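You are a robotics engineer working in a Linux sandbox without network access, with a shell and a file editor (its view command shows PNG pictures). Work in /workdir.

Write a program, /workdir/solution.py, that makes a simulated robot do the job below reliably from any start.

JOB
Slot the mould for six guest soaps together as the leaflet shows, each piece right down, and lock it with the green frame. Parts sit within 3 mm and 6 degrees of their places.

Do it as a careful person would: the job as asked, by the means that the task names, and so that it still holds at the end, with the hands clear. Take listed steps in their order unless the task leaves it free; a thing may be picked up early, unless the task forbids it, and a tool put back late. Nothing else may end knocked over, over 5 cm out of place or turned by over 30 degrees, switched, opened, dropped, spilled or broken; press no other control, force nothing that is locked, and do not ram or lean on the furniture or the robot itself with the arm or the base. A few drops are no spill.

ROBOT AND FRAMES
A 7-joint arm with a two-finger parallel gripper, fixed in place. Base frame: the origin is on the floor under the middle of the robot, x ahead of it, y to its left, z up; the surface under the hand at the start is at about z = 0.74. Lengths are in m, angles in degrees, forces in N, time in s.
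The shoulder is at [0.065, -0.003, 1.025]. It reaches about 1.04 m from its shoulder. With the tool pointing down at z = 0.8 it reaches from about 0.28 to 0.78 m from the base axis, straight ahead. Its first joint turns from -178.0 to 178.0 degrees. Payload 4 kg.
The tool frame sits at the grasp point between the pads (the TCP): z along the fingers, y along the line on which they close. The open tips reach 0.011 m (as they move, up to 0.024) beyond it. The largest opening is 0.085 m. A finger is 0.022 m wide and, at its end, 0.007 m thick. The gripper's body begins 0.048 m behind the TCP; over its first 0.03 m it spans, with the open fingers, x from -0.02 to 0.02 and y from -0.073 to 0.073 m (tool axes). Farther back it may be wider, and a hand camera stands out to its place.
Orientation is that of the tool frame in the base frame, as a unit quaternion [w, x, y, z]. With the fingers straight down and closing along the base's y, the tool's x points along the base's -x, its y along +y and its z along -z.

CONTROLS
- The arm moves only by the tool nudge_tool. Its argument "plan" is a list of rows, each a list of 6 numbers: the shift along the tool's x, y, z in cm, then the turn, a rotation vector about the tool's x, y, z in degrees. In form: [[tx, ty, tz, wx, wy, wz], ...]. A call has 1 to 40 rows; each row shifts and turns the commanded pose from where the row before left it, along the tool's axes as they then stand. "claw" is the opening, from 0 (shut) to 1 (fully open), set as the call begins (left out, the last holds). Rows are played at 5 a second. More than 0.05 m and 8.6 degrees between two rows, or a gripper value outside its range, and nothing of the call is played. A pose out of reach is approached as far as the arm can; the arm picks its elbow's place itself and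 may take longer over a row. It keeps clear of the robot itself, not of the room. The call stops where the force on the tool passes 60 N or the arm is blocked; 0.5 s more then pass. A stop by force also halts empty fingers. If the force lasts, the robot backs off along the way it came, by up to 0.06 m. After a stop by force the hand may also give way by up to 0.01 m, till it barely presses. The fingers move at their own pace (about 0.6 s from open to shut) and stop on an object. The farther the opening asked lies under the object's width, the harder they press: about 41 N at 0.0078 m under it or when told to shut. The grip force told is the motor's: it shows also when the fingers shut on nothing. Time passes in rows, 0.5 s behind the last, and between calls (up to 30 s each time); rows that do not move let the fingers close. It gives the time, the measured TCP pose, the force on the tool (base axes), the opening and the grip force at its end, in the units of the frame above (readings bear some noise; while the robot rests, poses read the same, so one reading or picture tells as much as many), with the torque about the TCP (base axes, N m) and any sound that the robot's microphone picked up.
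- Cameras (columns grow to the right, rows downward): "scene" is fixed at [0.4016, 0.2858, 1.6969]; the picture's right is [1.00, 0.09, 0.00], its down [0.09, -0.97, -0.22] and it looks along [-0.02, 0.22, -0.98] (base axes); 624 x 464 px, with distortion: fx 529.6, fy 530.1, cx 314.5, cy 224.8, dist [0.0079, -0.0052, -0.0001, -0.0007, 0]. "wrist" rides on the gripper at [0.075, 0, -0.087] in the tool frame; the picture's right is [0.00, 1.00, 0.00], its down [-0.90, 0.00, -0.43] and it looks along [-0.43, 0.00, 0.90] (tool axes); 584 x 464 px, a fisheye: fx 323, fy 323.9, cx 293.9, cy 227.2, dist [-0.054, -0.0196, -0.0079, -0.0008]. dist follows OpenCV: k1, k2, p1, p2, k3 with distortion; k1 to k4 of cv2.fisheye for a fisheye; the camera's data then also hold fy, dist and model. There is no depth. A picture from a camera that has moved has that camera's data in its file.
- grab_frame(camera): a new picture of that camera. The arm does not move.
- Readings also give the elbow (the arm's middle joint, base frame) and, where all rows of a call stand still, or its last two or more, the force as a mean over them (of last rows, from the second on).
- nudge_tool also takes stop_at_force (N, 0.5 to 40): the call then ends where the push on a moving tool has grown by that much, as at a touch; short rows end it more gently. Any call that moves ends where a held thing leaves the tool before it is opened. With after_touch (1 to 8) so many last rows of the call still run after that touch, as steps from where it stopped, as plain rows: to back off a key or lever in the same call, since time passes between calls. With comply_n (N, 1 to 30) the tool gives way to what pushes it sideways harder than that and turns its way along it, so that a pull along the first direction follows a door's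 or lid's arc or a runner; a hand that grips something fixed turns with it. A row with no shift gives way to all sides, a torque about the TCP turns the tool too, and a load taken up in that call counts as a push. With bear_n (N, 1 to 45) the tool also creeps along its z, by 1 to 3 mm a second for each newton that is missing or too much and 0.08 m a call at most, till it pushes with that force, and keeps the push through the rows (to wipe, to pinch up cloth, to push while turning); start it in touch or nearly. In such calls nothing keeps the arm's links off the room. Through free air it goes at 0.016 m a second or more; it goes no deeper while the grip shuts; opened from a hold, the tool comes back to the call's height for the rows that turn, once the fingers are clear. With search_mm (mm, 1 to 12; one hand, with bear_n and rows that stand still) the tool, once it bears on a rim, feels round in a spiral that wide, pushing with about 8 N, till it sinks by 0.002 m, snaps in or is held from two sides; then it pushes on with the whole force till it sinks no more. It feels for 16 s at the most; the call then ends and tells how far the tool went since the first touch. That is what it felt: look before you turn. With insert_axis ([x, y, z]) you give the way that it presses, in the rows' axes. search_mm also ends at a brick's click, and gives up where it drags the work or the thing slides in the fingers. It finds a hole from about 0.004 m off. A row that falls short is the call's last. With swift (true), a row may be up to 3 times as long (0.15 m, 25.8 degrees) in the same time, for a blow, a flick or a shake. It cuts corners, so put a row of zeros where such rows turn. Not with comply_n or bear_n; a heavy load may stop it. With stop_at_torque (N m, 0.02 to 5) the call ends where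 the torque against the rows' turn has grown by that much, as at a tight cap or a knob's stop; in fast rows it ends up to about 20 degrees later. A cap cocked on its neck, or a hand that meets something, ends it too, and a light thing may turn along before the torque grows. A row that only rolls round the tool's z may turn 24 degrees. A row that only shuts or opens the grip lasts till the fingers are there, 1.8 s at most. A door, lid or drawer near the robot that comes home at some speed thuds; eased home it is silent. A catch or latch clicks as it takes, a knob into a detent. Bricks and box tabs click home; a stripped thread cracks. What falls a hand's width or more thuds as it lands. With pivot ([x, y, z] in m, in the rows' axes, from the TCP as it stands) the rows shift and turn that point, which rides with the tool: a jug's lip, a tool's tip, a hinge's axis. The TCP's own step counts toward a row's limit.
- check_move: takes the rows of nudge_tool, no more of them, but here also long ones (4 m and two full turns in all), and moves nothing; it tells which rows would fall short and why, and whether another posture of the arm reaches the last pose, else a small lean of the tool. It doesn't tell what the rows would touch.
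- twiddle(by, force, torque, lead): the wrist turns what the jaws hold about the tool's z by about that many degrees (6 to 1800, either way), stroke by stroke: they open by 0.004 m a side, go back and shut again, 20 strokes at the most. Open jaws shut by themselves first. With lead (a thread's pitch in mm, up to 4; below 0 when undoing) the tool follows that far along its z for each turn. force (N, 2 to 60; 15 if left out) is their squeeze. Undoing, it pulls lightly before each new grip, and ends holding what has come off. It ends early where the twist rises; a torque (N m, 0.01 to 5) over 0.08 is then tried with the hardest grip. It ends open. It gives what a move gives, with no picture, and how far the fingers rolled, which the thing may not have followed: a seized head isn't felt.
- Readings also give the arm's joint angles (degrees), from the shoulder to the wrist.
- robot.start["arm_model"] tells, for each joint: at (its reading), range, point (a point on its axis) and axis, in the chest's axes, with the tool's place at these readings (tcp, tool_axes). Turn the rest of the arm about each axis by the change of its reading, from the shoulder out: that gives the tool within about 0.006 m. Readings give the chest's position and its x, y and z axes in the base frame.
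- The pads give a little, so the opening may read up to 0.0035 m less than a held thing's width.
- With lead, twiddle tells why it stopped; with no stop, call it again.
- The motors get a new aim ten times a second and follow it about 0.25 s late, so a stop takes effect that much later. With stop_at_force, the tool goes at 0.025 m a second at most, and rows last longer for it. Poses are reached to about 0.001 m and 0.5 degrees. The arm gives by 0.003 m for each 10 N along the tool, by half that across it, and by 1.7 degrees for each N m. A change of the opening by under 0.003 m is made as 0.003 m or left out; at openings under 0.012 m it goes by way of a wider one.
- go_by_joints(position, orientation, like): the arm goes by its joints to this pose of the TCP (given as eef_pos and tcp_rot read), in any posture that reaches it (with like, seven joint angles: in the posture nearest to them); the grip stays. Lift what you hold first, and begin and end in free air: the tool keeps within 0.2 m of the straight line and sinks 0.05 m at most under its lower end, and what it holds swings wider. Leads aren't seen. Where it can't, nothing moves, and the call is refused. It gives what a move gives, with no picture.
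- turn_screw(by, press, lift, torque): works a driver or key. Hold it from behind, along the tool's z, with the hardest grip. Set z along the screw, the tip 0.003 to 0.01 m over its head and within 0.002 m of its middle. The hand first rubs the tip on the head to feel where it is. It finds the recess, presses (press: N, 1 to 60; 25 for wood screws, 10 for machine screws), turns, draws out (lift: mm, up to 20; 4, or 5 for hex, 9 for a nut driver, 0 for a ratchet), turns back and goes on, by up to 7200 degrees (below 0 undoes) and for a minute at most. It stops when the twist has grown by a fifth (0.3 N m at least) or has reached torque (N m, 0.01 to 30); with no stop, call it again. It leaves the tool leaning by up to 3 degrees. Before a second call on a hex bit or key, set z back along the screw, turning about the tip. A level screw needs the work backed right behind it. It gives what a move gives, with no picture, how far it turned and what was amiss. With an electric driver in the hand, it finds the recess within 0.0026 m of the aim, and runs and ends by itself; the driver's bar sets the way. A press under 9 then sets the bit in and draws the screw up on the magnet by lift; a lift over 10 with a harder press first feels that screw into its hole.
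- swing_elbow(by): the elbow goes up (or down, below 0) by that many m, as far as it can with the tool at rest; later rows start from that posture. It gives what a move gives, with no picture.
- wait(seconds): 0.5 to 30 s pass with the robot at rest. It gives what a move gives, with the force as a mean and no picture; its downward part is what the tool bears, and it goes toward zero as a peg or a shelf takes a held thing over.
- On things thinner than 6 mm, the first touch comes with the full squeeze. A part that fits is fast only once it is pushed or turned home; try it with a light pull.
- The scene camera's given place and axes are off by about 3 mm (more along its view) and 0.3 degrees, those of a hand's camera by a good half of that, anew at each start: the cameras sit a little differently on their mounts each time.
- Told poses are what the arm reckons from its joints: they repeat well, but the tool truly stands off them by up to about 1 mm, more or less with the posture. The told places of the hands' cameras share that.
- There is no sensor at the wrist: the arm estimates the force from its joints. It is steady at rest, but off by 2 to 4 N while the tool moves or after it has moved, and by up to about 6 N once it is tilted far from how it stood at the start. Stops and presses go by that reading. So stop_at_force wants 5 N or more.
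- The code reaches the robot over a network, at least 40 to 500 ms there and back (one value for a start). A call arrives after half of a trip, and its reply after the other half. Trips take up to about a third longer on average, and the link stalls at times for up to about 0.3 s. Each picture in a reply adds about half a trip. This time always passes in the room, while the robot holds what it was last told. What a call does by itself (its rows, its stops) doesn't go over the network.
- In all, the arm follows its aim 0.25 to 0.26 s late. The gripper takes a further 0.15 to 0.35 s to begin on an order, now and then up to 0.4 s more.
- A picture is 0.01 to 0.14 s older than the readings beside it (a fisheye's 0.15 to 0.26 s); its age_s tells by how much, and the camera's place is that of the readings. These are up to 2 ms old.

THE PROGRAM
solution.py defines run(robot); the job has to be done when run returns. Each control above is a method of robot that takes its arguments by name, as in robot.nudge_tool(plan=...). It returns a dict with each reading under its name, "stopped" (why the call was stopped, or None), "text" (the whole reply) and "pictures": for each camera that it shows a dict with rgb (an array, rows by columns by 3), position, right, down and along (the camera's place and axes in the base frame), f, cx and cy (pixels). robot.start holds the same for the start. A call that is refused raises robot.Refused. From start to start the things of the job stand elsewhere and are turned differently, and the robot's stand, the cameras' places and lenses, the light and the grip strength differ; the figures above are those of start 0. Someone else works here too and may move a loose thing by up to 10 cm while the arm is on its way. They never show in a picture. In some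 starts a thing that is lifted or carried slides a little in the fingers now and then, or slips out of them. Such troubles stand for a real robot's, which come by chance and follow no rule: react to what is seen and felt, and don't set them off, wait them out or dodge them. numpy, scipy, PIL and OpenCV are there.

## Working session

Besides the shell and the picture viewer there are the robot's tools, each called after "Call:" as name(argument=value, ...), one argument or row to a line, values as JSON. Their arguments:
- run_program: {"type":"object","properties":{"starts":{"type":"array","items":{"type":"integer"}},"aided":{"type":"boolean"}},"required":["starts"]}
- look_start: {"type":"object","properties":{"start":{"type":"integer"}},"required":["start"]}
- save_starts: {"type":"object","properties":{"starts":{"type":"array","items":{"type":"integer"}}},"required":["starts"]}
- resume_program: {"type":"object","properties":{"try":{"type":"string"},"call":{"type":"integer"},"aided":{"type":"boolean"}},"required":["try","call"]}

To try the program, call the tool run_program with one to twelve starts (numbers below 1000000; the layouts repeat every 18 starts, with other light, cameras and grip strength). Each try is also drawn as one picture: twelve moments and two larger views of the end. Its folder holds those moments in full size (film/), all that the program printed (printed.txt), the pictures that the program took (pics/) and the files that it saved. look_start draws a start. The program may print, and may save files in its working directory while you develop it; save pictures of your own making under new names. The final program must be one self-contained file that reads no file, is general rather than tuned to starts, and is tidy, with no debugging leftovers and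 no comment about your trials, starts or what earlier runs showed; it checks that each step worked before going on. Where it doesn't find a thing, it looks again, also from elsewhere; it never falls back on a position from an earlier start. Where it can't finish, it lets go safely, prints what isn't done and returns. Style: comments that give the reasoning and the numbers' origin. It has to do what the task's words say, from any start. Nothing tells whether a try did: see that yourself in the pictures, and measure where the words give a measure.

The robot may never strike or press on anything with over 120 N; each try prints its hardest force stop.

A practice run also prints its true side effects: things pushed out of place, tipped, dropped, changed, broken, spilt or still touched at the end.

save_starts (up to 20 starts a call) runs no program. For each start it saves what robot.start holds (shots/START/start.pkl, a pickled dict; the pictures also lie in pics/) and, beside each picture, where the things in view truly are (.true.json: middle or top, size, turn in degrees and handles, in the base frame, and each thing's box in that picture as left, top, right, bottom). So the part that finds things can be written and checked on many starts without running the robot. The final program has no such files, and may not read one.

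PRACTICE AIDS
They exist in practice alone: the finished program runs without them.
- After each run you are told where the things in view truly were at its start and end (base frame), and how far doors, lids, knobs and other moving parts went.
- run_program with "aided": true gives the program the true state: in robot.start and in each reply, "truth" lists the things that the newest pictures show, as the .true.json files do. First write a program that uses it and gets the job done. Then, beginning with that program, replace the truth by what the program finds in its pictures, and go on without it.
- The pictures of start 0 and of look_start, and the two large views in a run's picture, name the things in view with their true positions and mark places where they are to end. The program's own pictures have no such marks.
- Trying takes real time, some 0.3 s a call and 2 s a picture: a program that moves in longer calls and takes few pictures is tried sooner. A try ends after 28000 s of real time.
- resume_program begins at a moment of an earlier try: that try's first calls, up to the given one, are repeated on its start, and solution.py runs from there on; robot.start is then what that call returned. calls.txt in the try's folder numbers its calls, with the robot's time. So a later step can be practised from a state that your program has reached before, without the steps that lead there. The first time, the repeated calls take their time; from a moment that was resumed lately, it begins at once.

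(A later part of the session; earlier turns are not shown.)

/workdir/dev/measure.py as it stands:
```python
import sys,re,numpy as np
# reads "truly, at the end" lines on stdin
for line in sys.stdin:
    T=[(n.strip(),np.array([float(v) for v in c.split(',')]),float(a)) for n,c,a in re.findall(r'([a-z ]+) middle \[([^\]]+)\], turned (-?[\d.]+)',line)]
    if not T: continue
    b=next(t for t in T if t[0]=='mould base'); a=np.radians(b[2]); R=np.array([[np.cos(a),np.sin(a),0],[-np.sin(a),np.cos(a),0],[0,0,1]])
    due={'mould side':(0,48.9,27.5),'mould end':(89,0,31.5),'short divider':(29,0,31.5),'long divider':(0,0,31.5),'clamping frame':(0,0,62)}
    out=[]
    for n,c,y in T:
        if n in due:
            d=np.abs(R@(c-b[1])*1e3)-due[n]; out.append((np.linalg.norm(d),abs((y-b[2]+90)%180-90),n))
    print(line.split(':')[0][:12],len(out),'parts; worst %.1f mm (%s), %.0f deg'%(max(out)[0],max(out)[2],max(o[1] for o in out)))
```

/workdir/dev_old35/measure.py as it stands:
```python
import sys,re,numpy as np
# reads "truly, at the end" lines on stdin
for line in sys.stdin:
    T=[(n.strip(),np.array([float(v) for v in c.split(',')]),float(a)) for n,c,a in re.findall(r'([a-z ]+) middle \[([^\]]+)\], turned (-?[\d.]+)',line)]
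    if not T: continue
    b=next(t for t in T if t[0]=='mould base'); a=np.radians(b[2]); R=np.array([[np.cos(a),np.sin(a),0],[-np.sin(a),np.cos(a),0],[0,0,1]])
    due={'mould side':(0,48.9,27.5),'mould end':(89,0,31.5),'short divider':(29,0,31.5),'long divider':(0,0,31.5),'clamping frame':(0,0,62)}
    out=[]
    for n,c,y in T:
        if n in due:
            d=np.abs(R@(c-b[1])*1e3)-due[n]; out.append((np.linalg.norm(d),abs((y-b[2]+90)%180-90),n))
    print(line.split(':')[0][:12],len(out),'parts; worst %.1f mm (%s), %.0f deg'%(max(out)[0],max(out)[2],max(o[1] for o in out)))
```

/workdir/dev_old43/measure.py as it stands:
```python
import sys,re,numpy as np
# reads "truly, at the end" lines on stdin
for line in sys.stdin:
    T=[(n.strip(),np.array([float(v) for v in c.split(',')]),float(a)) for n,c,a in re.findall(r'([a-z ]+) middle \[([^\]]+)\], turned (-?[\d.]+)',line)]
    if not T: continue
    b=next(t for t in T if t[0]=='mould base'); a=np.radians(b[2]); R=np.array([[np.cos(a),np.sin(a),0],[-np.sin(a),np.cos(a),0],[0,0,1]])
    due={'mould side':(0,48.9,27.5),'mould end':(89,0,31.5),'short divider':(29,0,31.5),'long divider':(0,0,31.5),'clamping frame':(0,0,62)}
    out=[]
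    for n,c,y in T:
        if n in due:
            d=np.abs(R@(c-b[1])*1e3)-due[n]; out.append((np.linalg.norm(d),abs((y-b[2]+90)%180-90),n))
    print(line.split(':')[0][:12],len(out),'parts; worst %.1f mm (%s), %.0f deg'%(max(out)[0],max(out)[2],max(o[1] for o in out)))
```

View /workdir/runs/047_start1039/film.png

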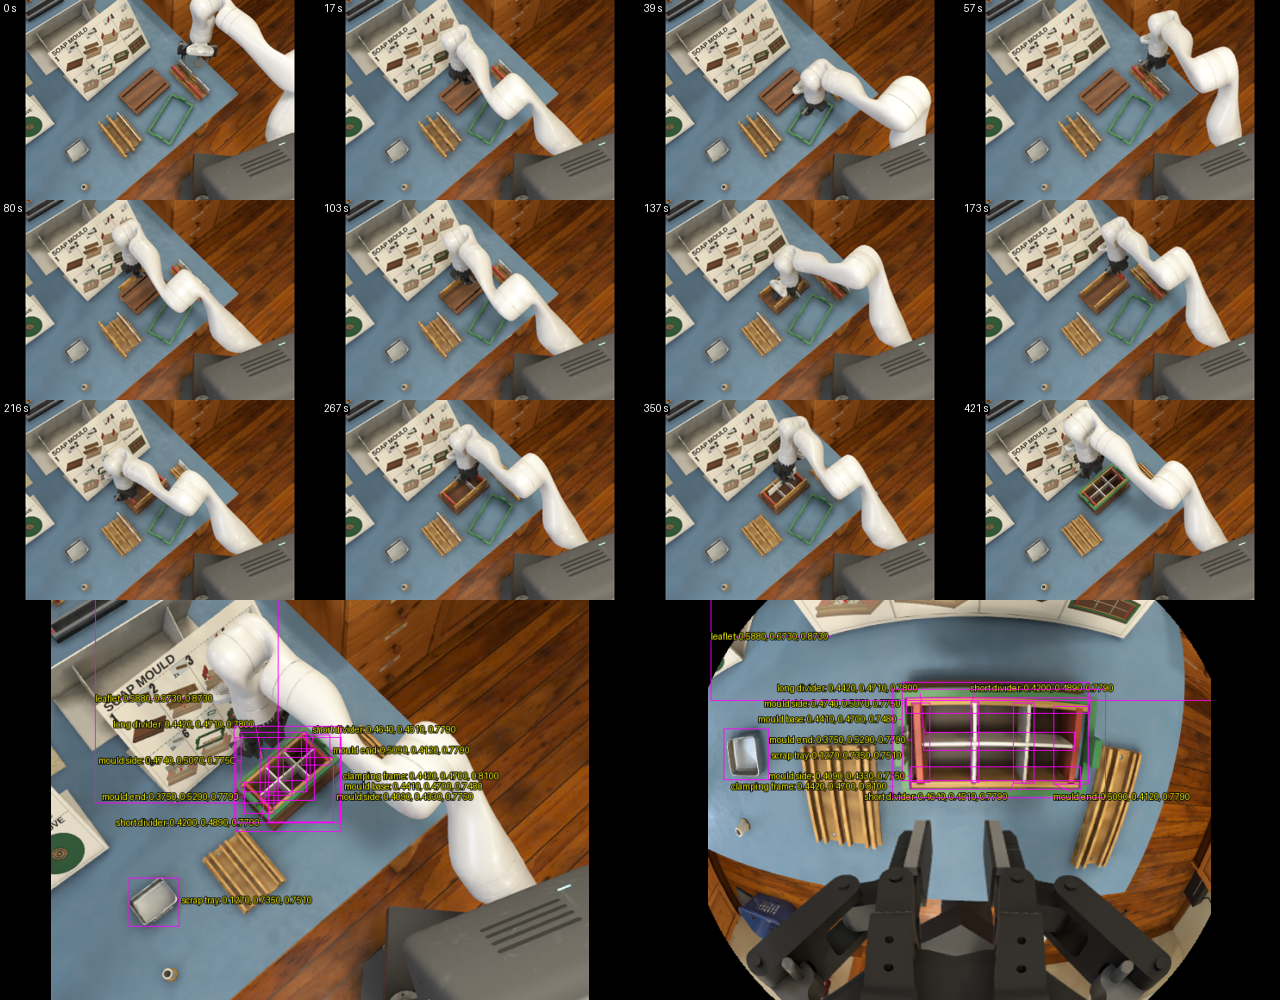

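View /workdir/runs/047_start1040/film.png

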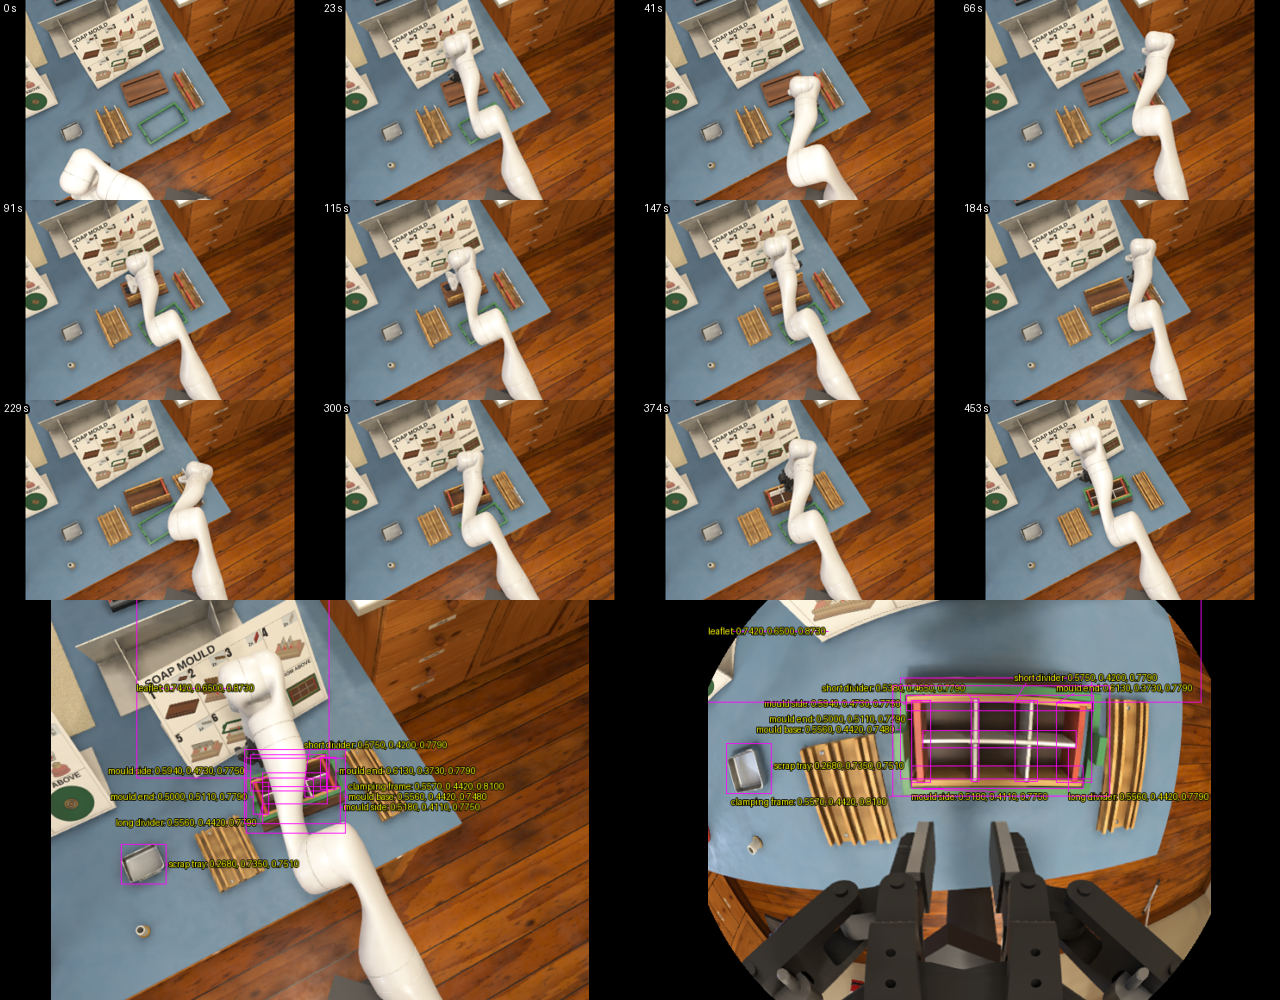

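View /workdir/runs/047_start1041/film.png

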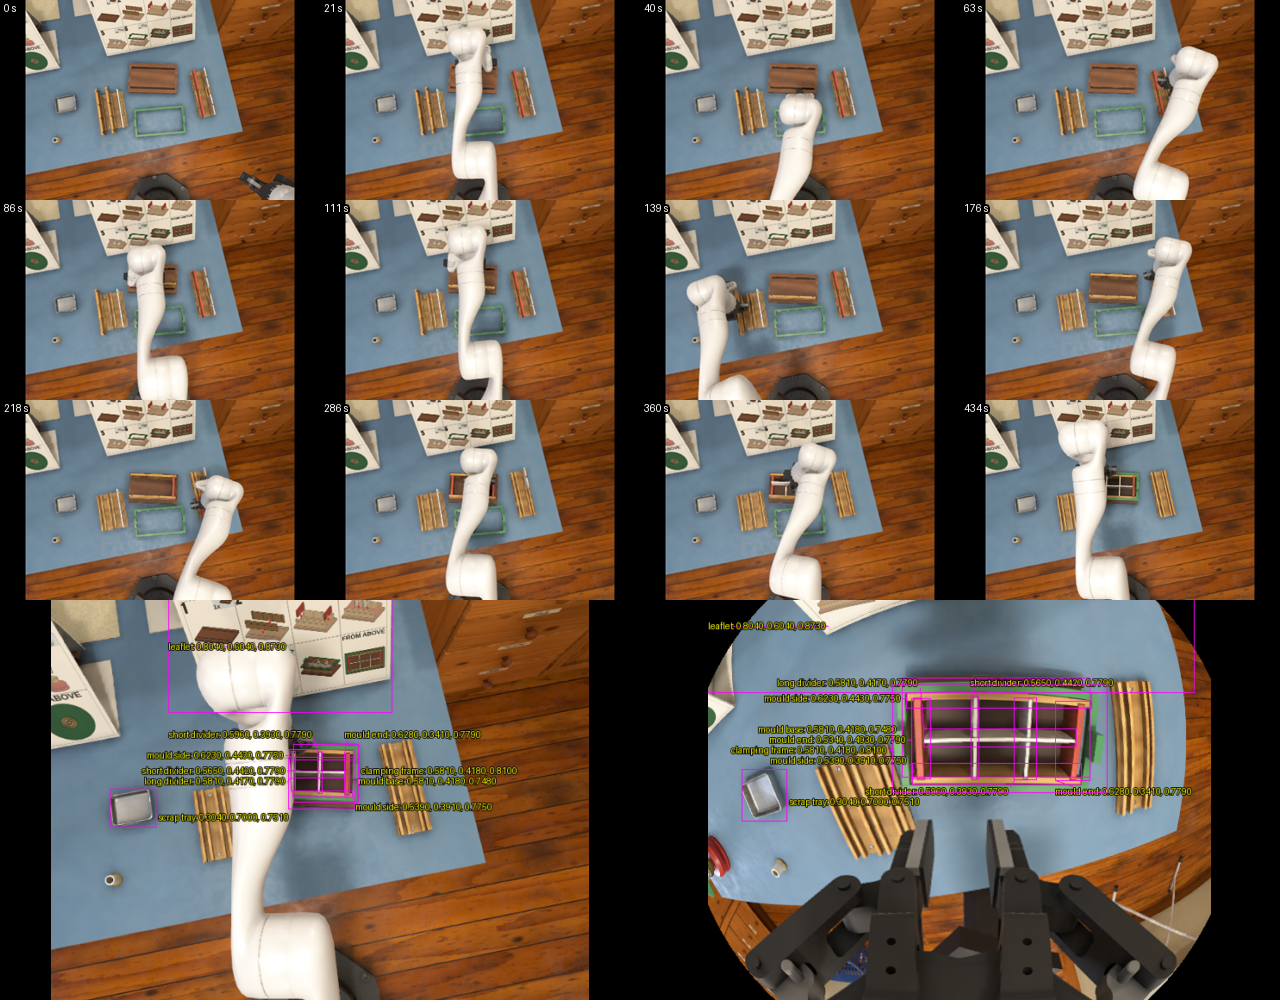

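View /workdir/runs/047_start1042/film.png

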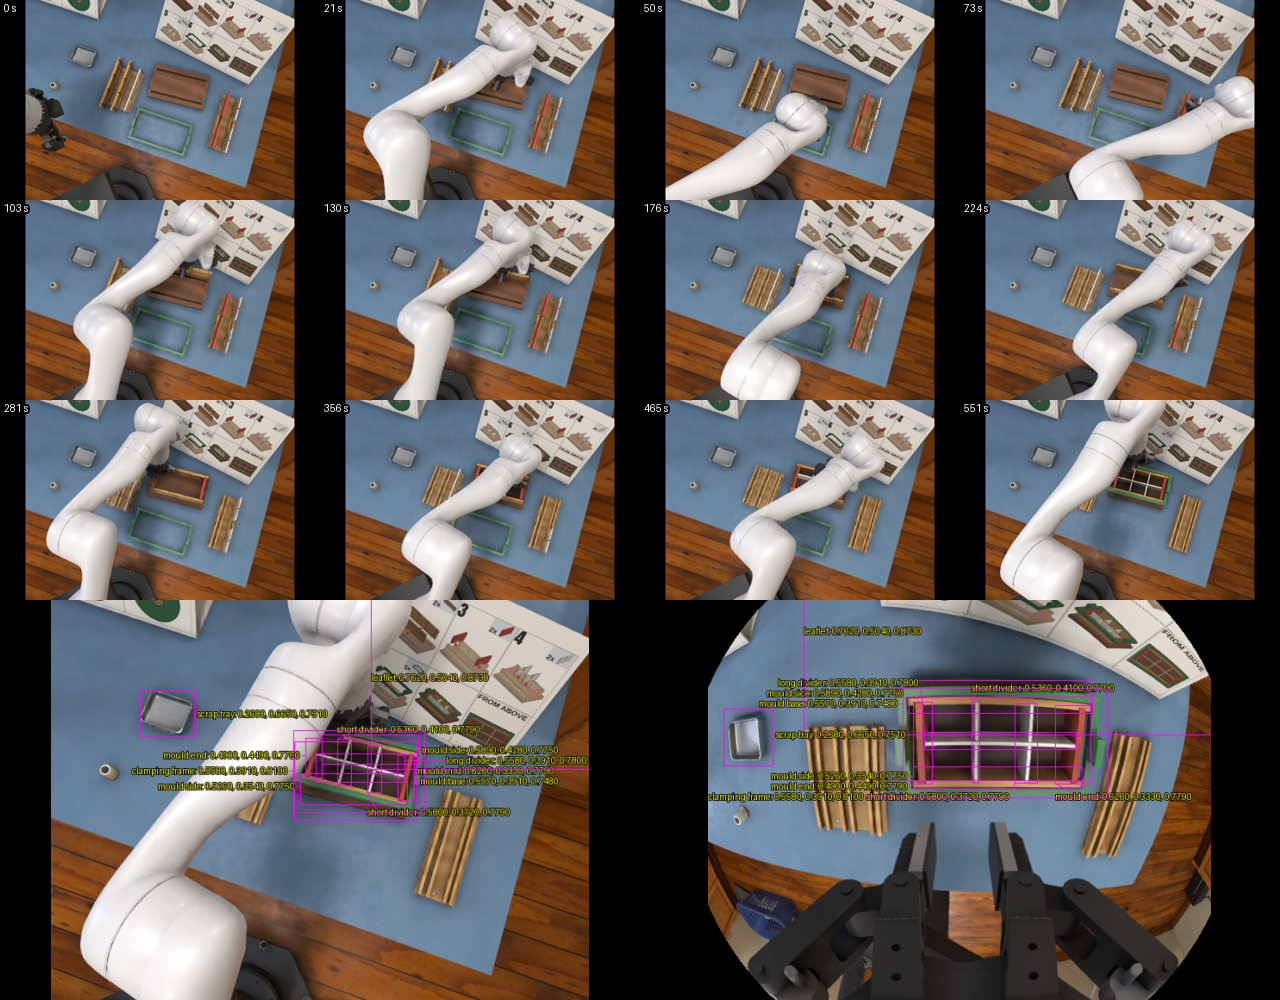

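View /workdir/runs/047_start1043/film.png

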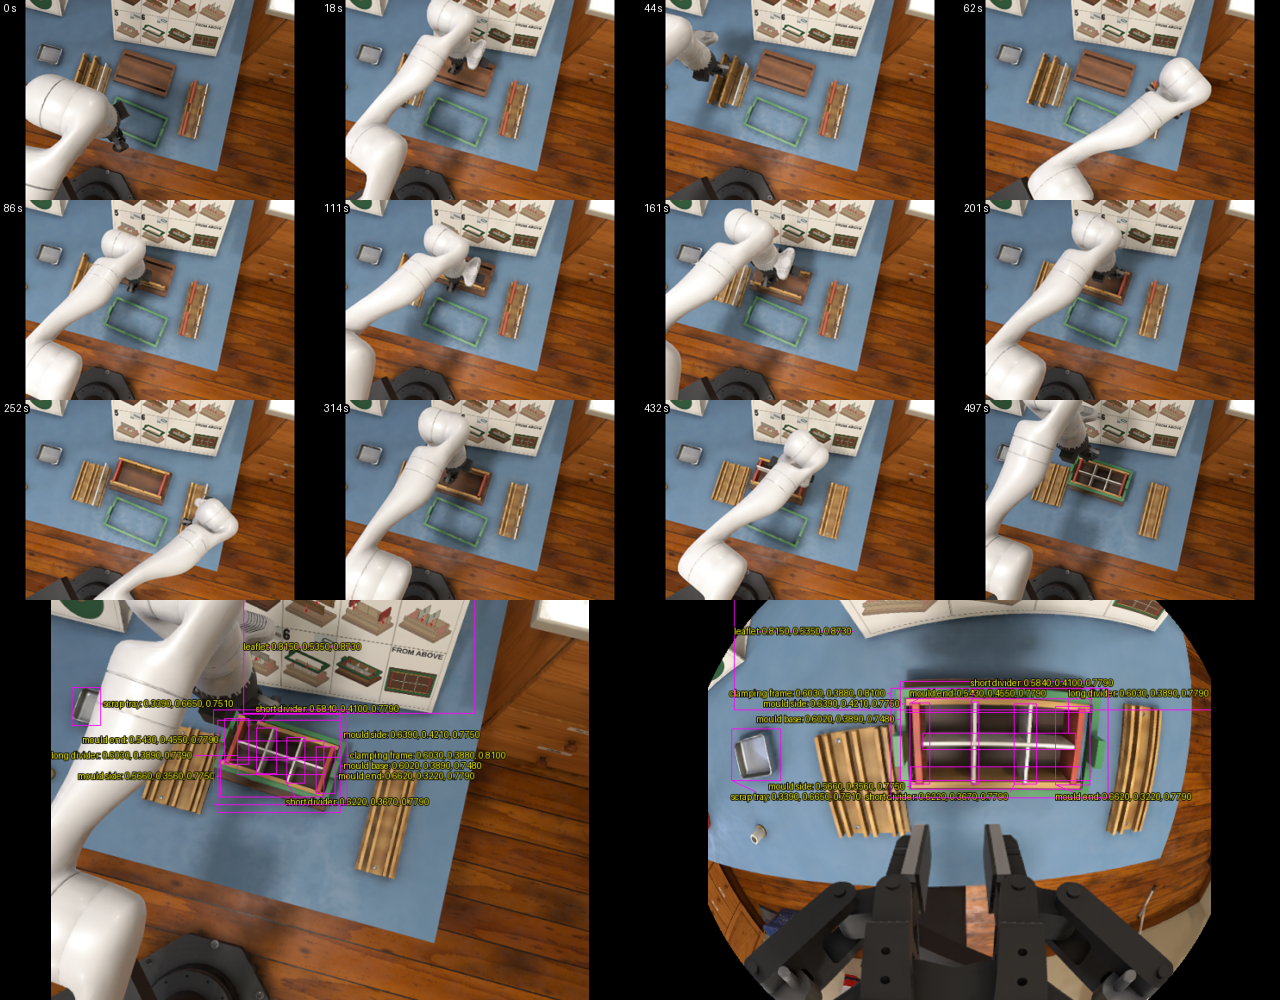

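View /workdir/runs/047_start1055/film.png

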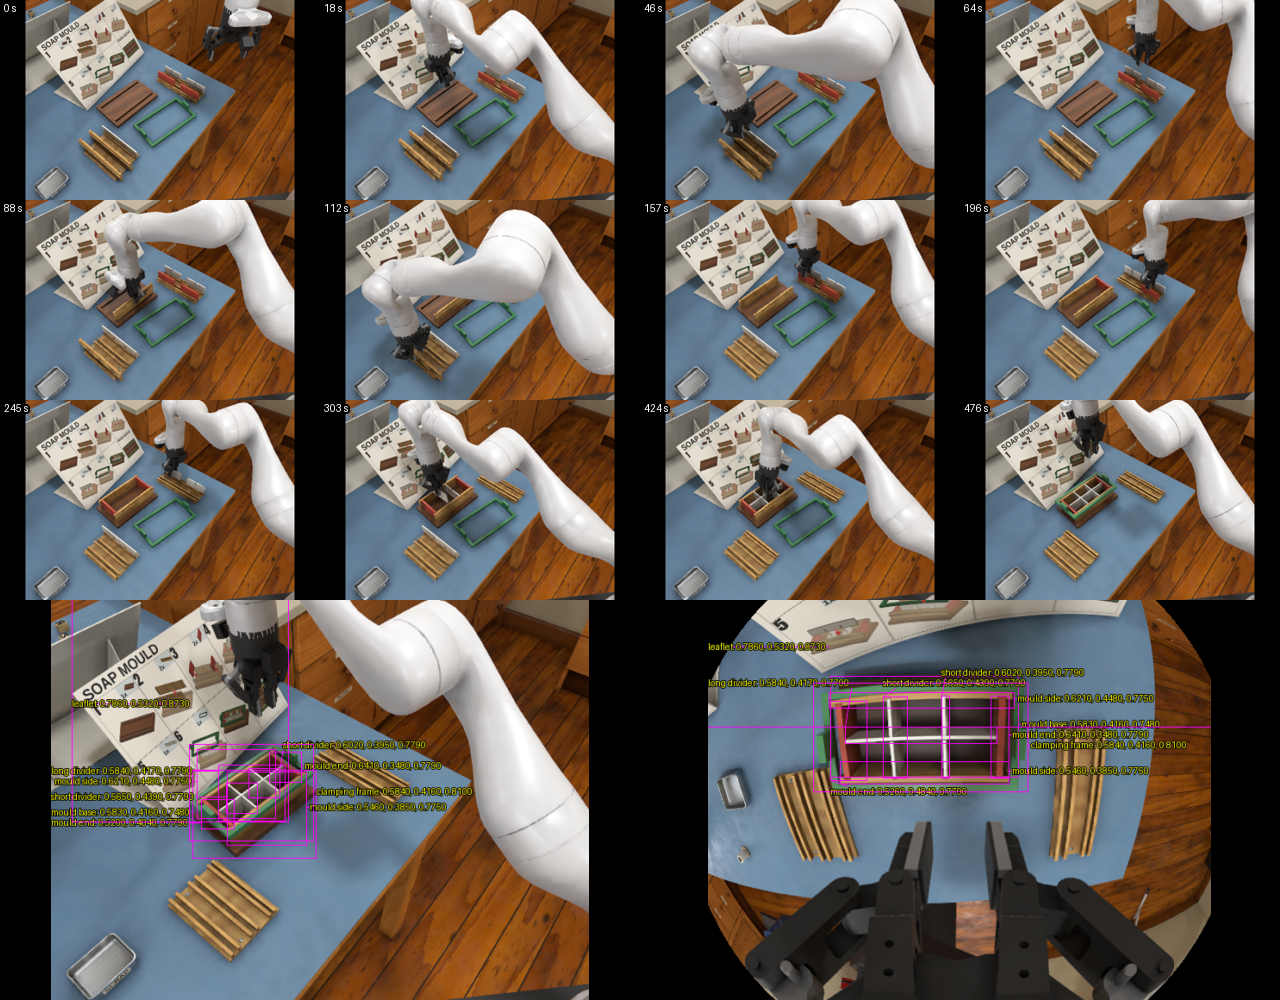

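```bash
cd /workdir; md5sum solution.py runs/04[4567]_*/solution.py | cut -c1-8 | sort | uniq -c; cat > /tmp/m47.txt <<'E'
1039: mould base middle [0.441, 0.47, 0.748], turned -41.0 degrees; mould side middle [0.409, 0.433, 0.775], turned -41.0 degrees; mould side middle [0.474, 0.507, 0.775], turned 139.0 degrees; mould end middle [0.375, 0.529, 0.779], turned -41.0 degrees; mould end middle [0.509, 0.412, 0.779], turned -41.0 degrees; short divider middle [0.42, 0.489, 0.779], turned -41.0 degrees; short divider middle [0.464, 0.451, 0.779], turned -41.0 degrees; long divider middle [0.442, 0.471, 0.78], turned -41.0 degrees; clamping frame middle [0.442, 0.47, 0.81], turned 139.0 degrees
1040: mould base middle [0.556, 0.442, 0.748], turned -51.0 degrees; mould side middle [0.594, 0.473, 0.775], turned 129.0 degrees; mould side middle [0.518, 0.411, 0.775], turned -51.0 degrees; mould end middle [0.5, 0.511, 0.779], turned -51.0 degrees; mould end middle [0.613, 0.373, 0.779], turned -51.0 degrees; short divider middle [0.538, 0.465, 0.779], turned -51.0 degrees; short divider middle [0.575, 0.42, 0.779], turned -51.0 degrees; long divider middle [0.556, 0.442, 0.779], turned -51.0 degrees; clamping frame middle [0.557, 0.442, 0.81], turned -51.0 degrees
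1041: mould base middle [0.581, 0.418, 0.748], turned -58.0 degrees; mould side middle [0.623, 0.443, 0.775], turned 122.0 degrees; mould side middle [0.539, 0.391, 0.775], turned -58.0 degrees; mould end middle [0.534, 0.493, 0.779], turned -58.0 degrees; mould end middle [0.628, 0.341, 0.779], turned -58.0 degrees; short divider middle [0.596, 0.393, 0.779], turned -58.0 degrees; short divider middle [0.565, 0.442, 0.779], turned -58.0 degrees; long divider middle [0.581, 0.417, 0.779], turned -57.0 degrees; clamping frame middle [0.581, 0.418, 0.81], turned -58.0 degrees
1042: mould base middle [0.557, 0.391, 0.748], turned -40.0 degrees; mould side middle [0.526, 0.354, 0.775], turned -41.0 degrees; mould side middle [0.589, 0.428, 0.775], turned 140.0 degrees; mould end middle [0.49, 0.449, 0.779], turned -41.0 degrees; mould end middle [0.626, 0.333, 0.779], turned -40.0 degrees; short divider middle [0.536, 0.41, 0.779], turned -40.0 degrees; short divider middle [0.58, 0.372, 0.779], turned -40.0 degrees; long divider middle [0.558, 0.391, 0.78], turned -40.0 degrees; clamping frame middle [0.558, 0.391, 0.81], turned -41.0 degrees
1043: mould base middle [0.602, 0.389, 0.748], turned -48.0 degrees; mould side middle [0.639, 0.421, 0.775], turned 132.0 degrees; mould side middle [0.566, 0.356, 0.775], turned -48.0 degrees; mould end middle [0.662, 0.322, 0.779], turned -48.0 degrees; mould end middle [0.543, 0.455, 0.779], turned -48.0 degrees; short divider middle [0.622, 0.367, 0.779], turned -48.0 degrees; short divider middle [0.584, 0.41, 0.779], turned -48.0 degrees; long divider middle [0.603, 0.389, 0.779], turned -48.0 degrees; clamping frame middle [0.603, 0.388, 0.81], turned -48.0 degrees
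1055: mould base middle [0.583, 0.416, 0.748], turned -50.0 degrees; mould side middle [0.621, 0.448, 0.775], turned 130.0 degrees; mould side middle [0.546, 0.385, 0.775], turned -50.0 degrees; mould end middle [0.526, 0.484, 0.779], turned -49.0 degrees; mould end middle [0.641, 0.348, 0.779], turned -50.0 degrees; short divider middle [0.565, 0.439, 0.779], turned -50.0 degrees; short divider middle [0.602, 0.395, 0.779], turned -50.0 degrees; long divider middle [0.584, 0.417, 0.779], turned -50.0 degrees; clamping frame middle [0.584, 0.416, 0.81], turned 130.0 degrees
E
python3 dev/measure.py < /tmp/m47.txt; grep -n -i -E "open\(|pickle|truth|DBG|trial|imwrite|imread|start [0-9]" solution.py; awk 'length>120' solution.py | wc -l; for d in runs/04[4567]_*; do echo "$d slid=$(grep -c slid $d/printed.txt) slipped=$(grep -c slipped $d/printed.txt) tipped=$(grep -c tipped $d/printed.txt)"; done | grep -v "slid=0 slipped=0 tipped=0"
```

```text
     19 c1b12c79
1039 8 parts; worst 1.5 mm (long divider), 0 deg
1040 8 parts; worst 1.1 mm (mould end), 0 deg
1041 8 parts; worst 1.6 mm (mould end), 1 deg
1042 8 parts; worst 1.5 mm (mould end), 1 deg
1043 8 parts; worst 1.6 mm (short divider), 0 deg
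1055 8 parts; worst 1.5 mm (long divider), 1 deg
0
runs/044_start1012 slid=4 slipped=2 tipped=0
runs/044_start1014 slid=1 slipped=0 tipped=0
runs/045_start1016 slid=1 slipped=0 tipped=0
runs/046_start1029 slid=2 slipped=0 tipped=0
runs/046_start1035 slid=2 slipped=0 tipped=0
runs/047_start1043 slid=2 slipped=0 tipped=1
```

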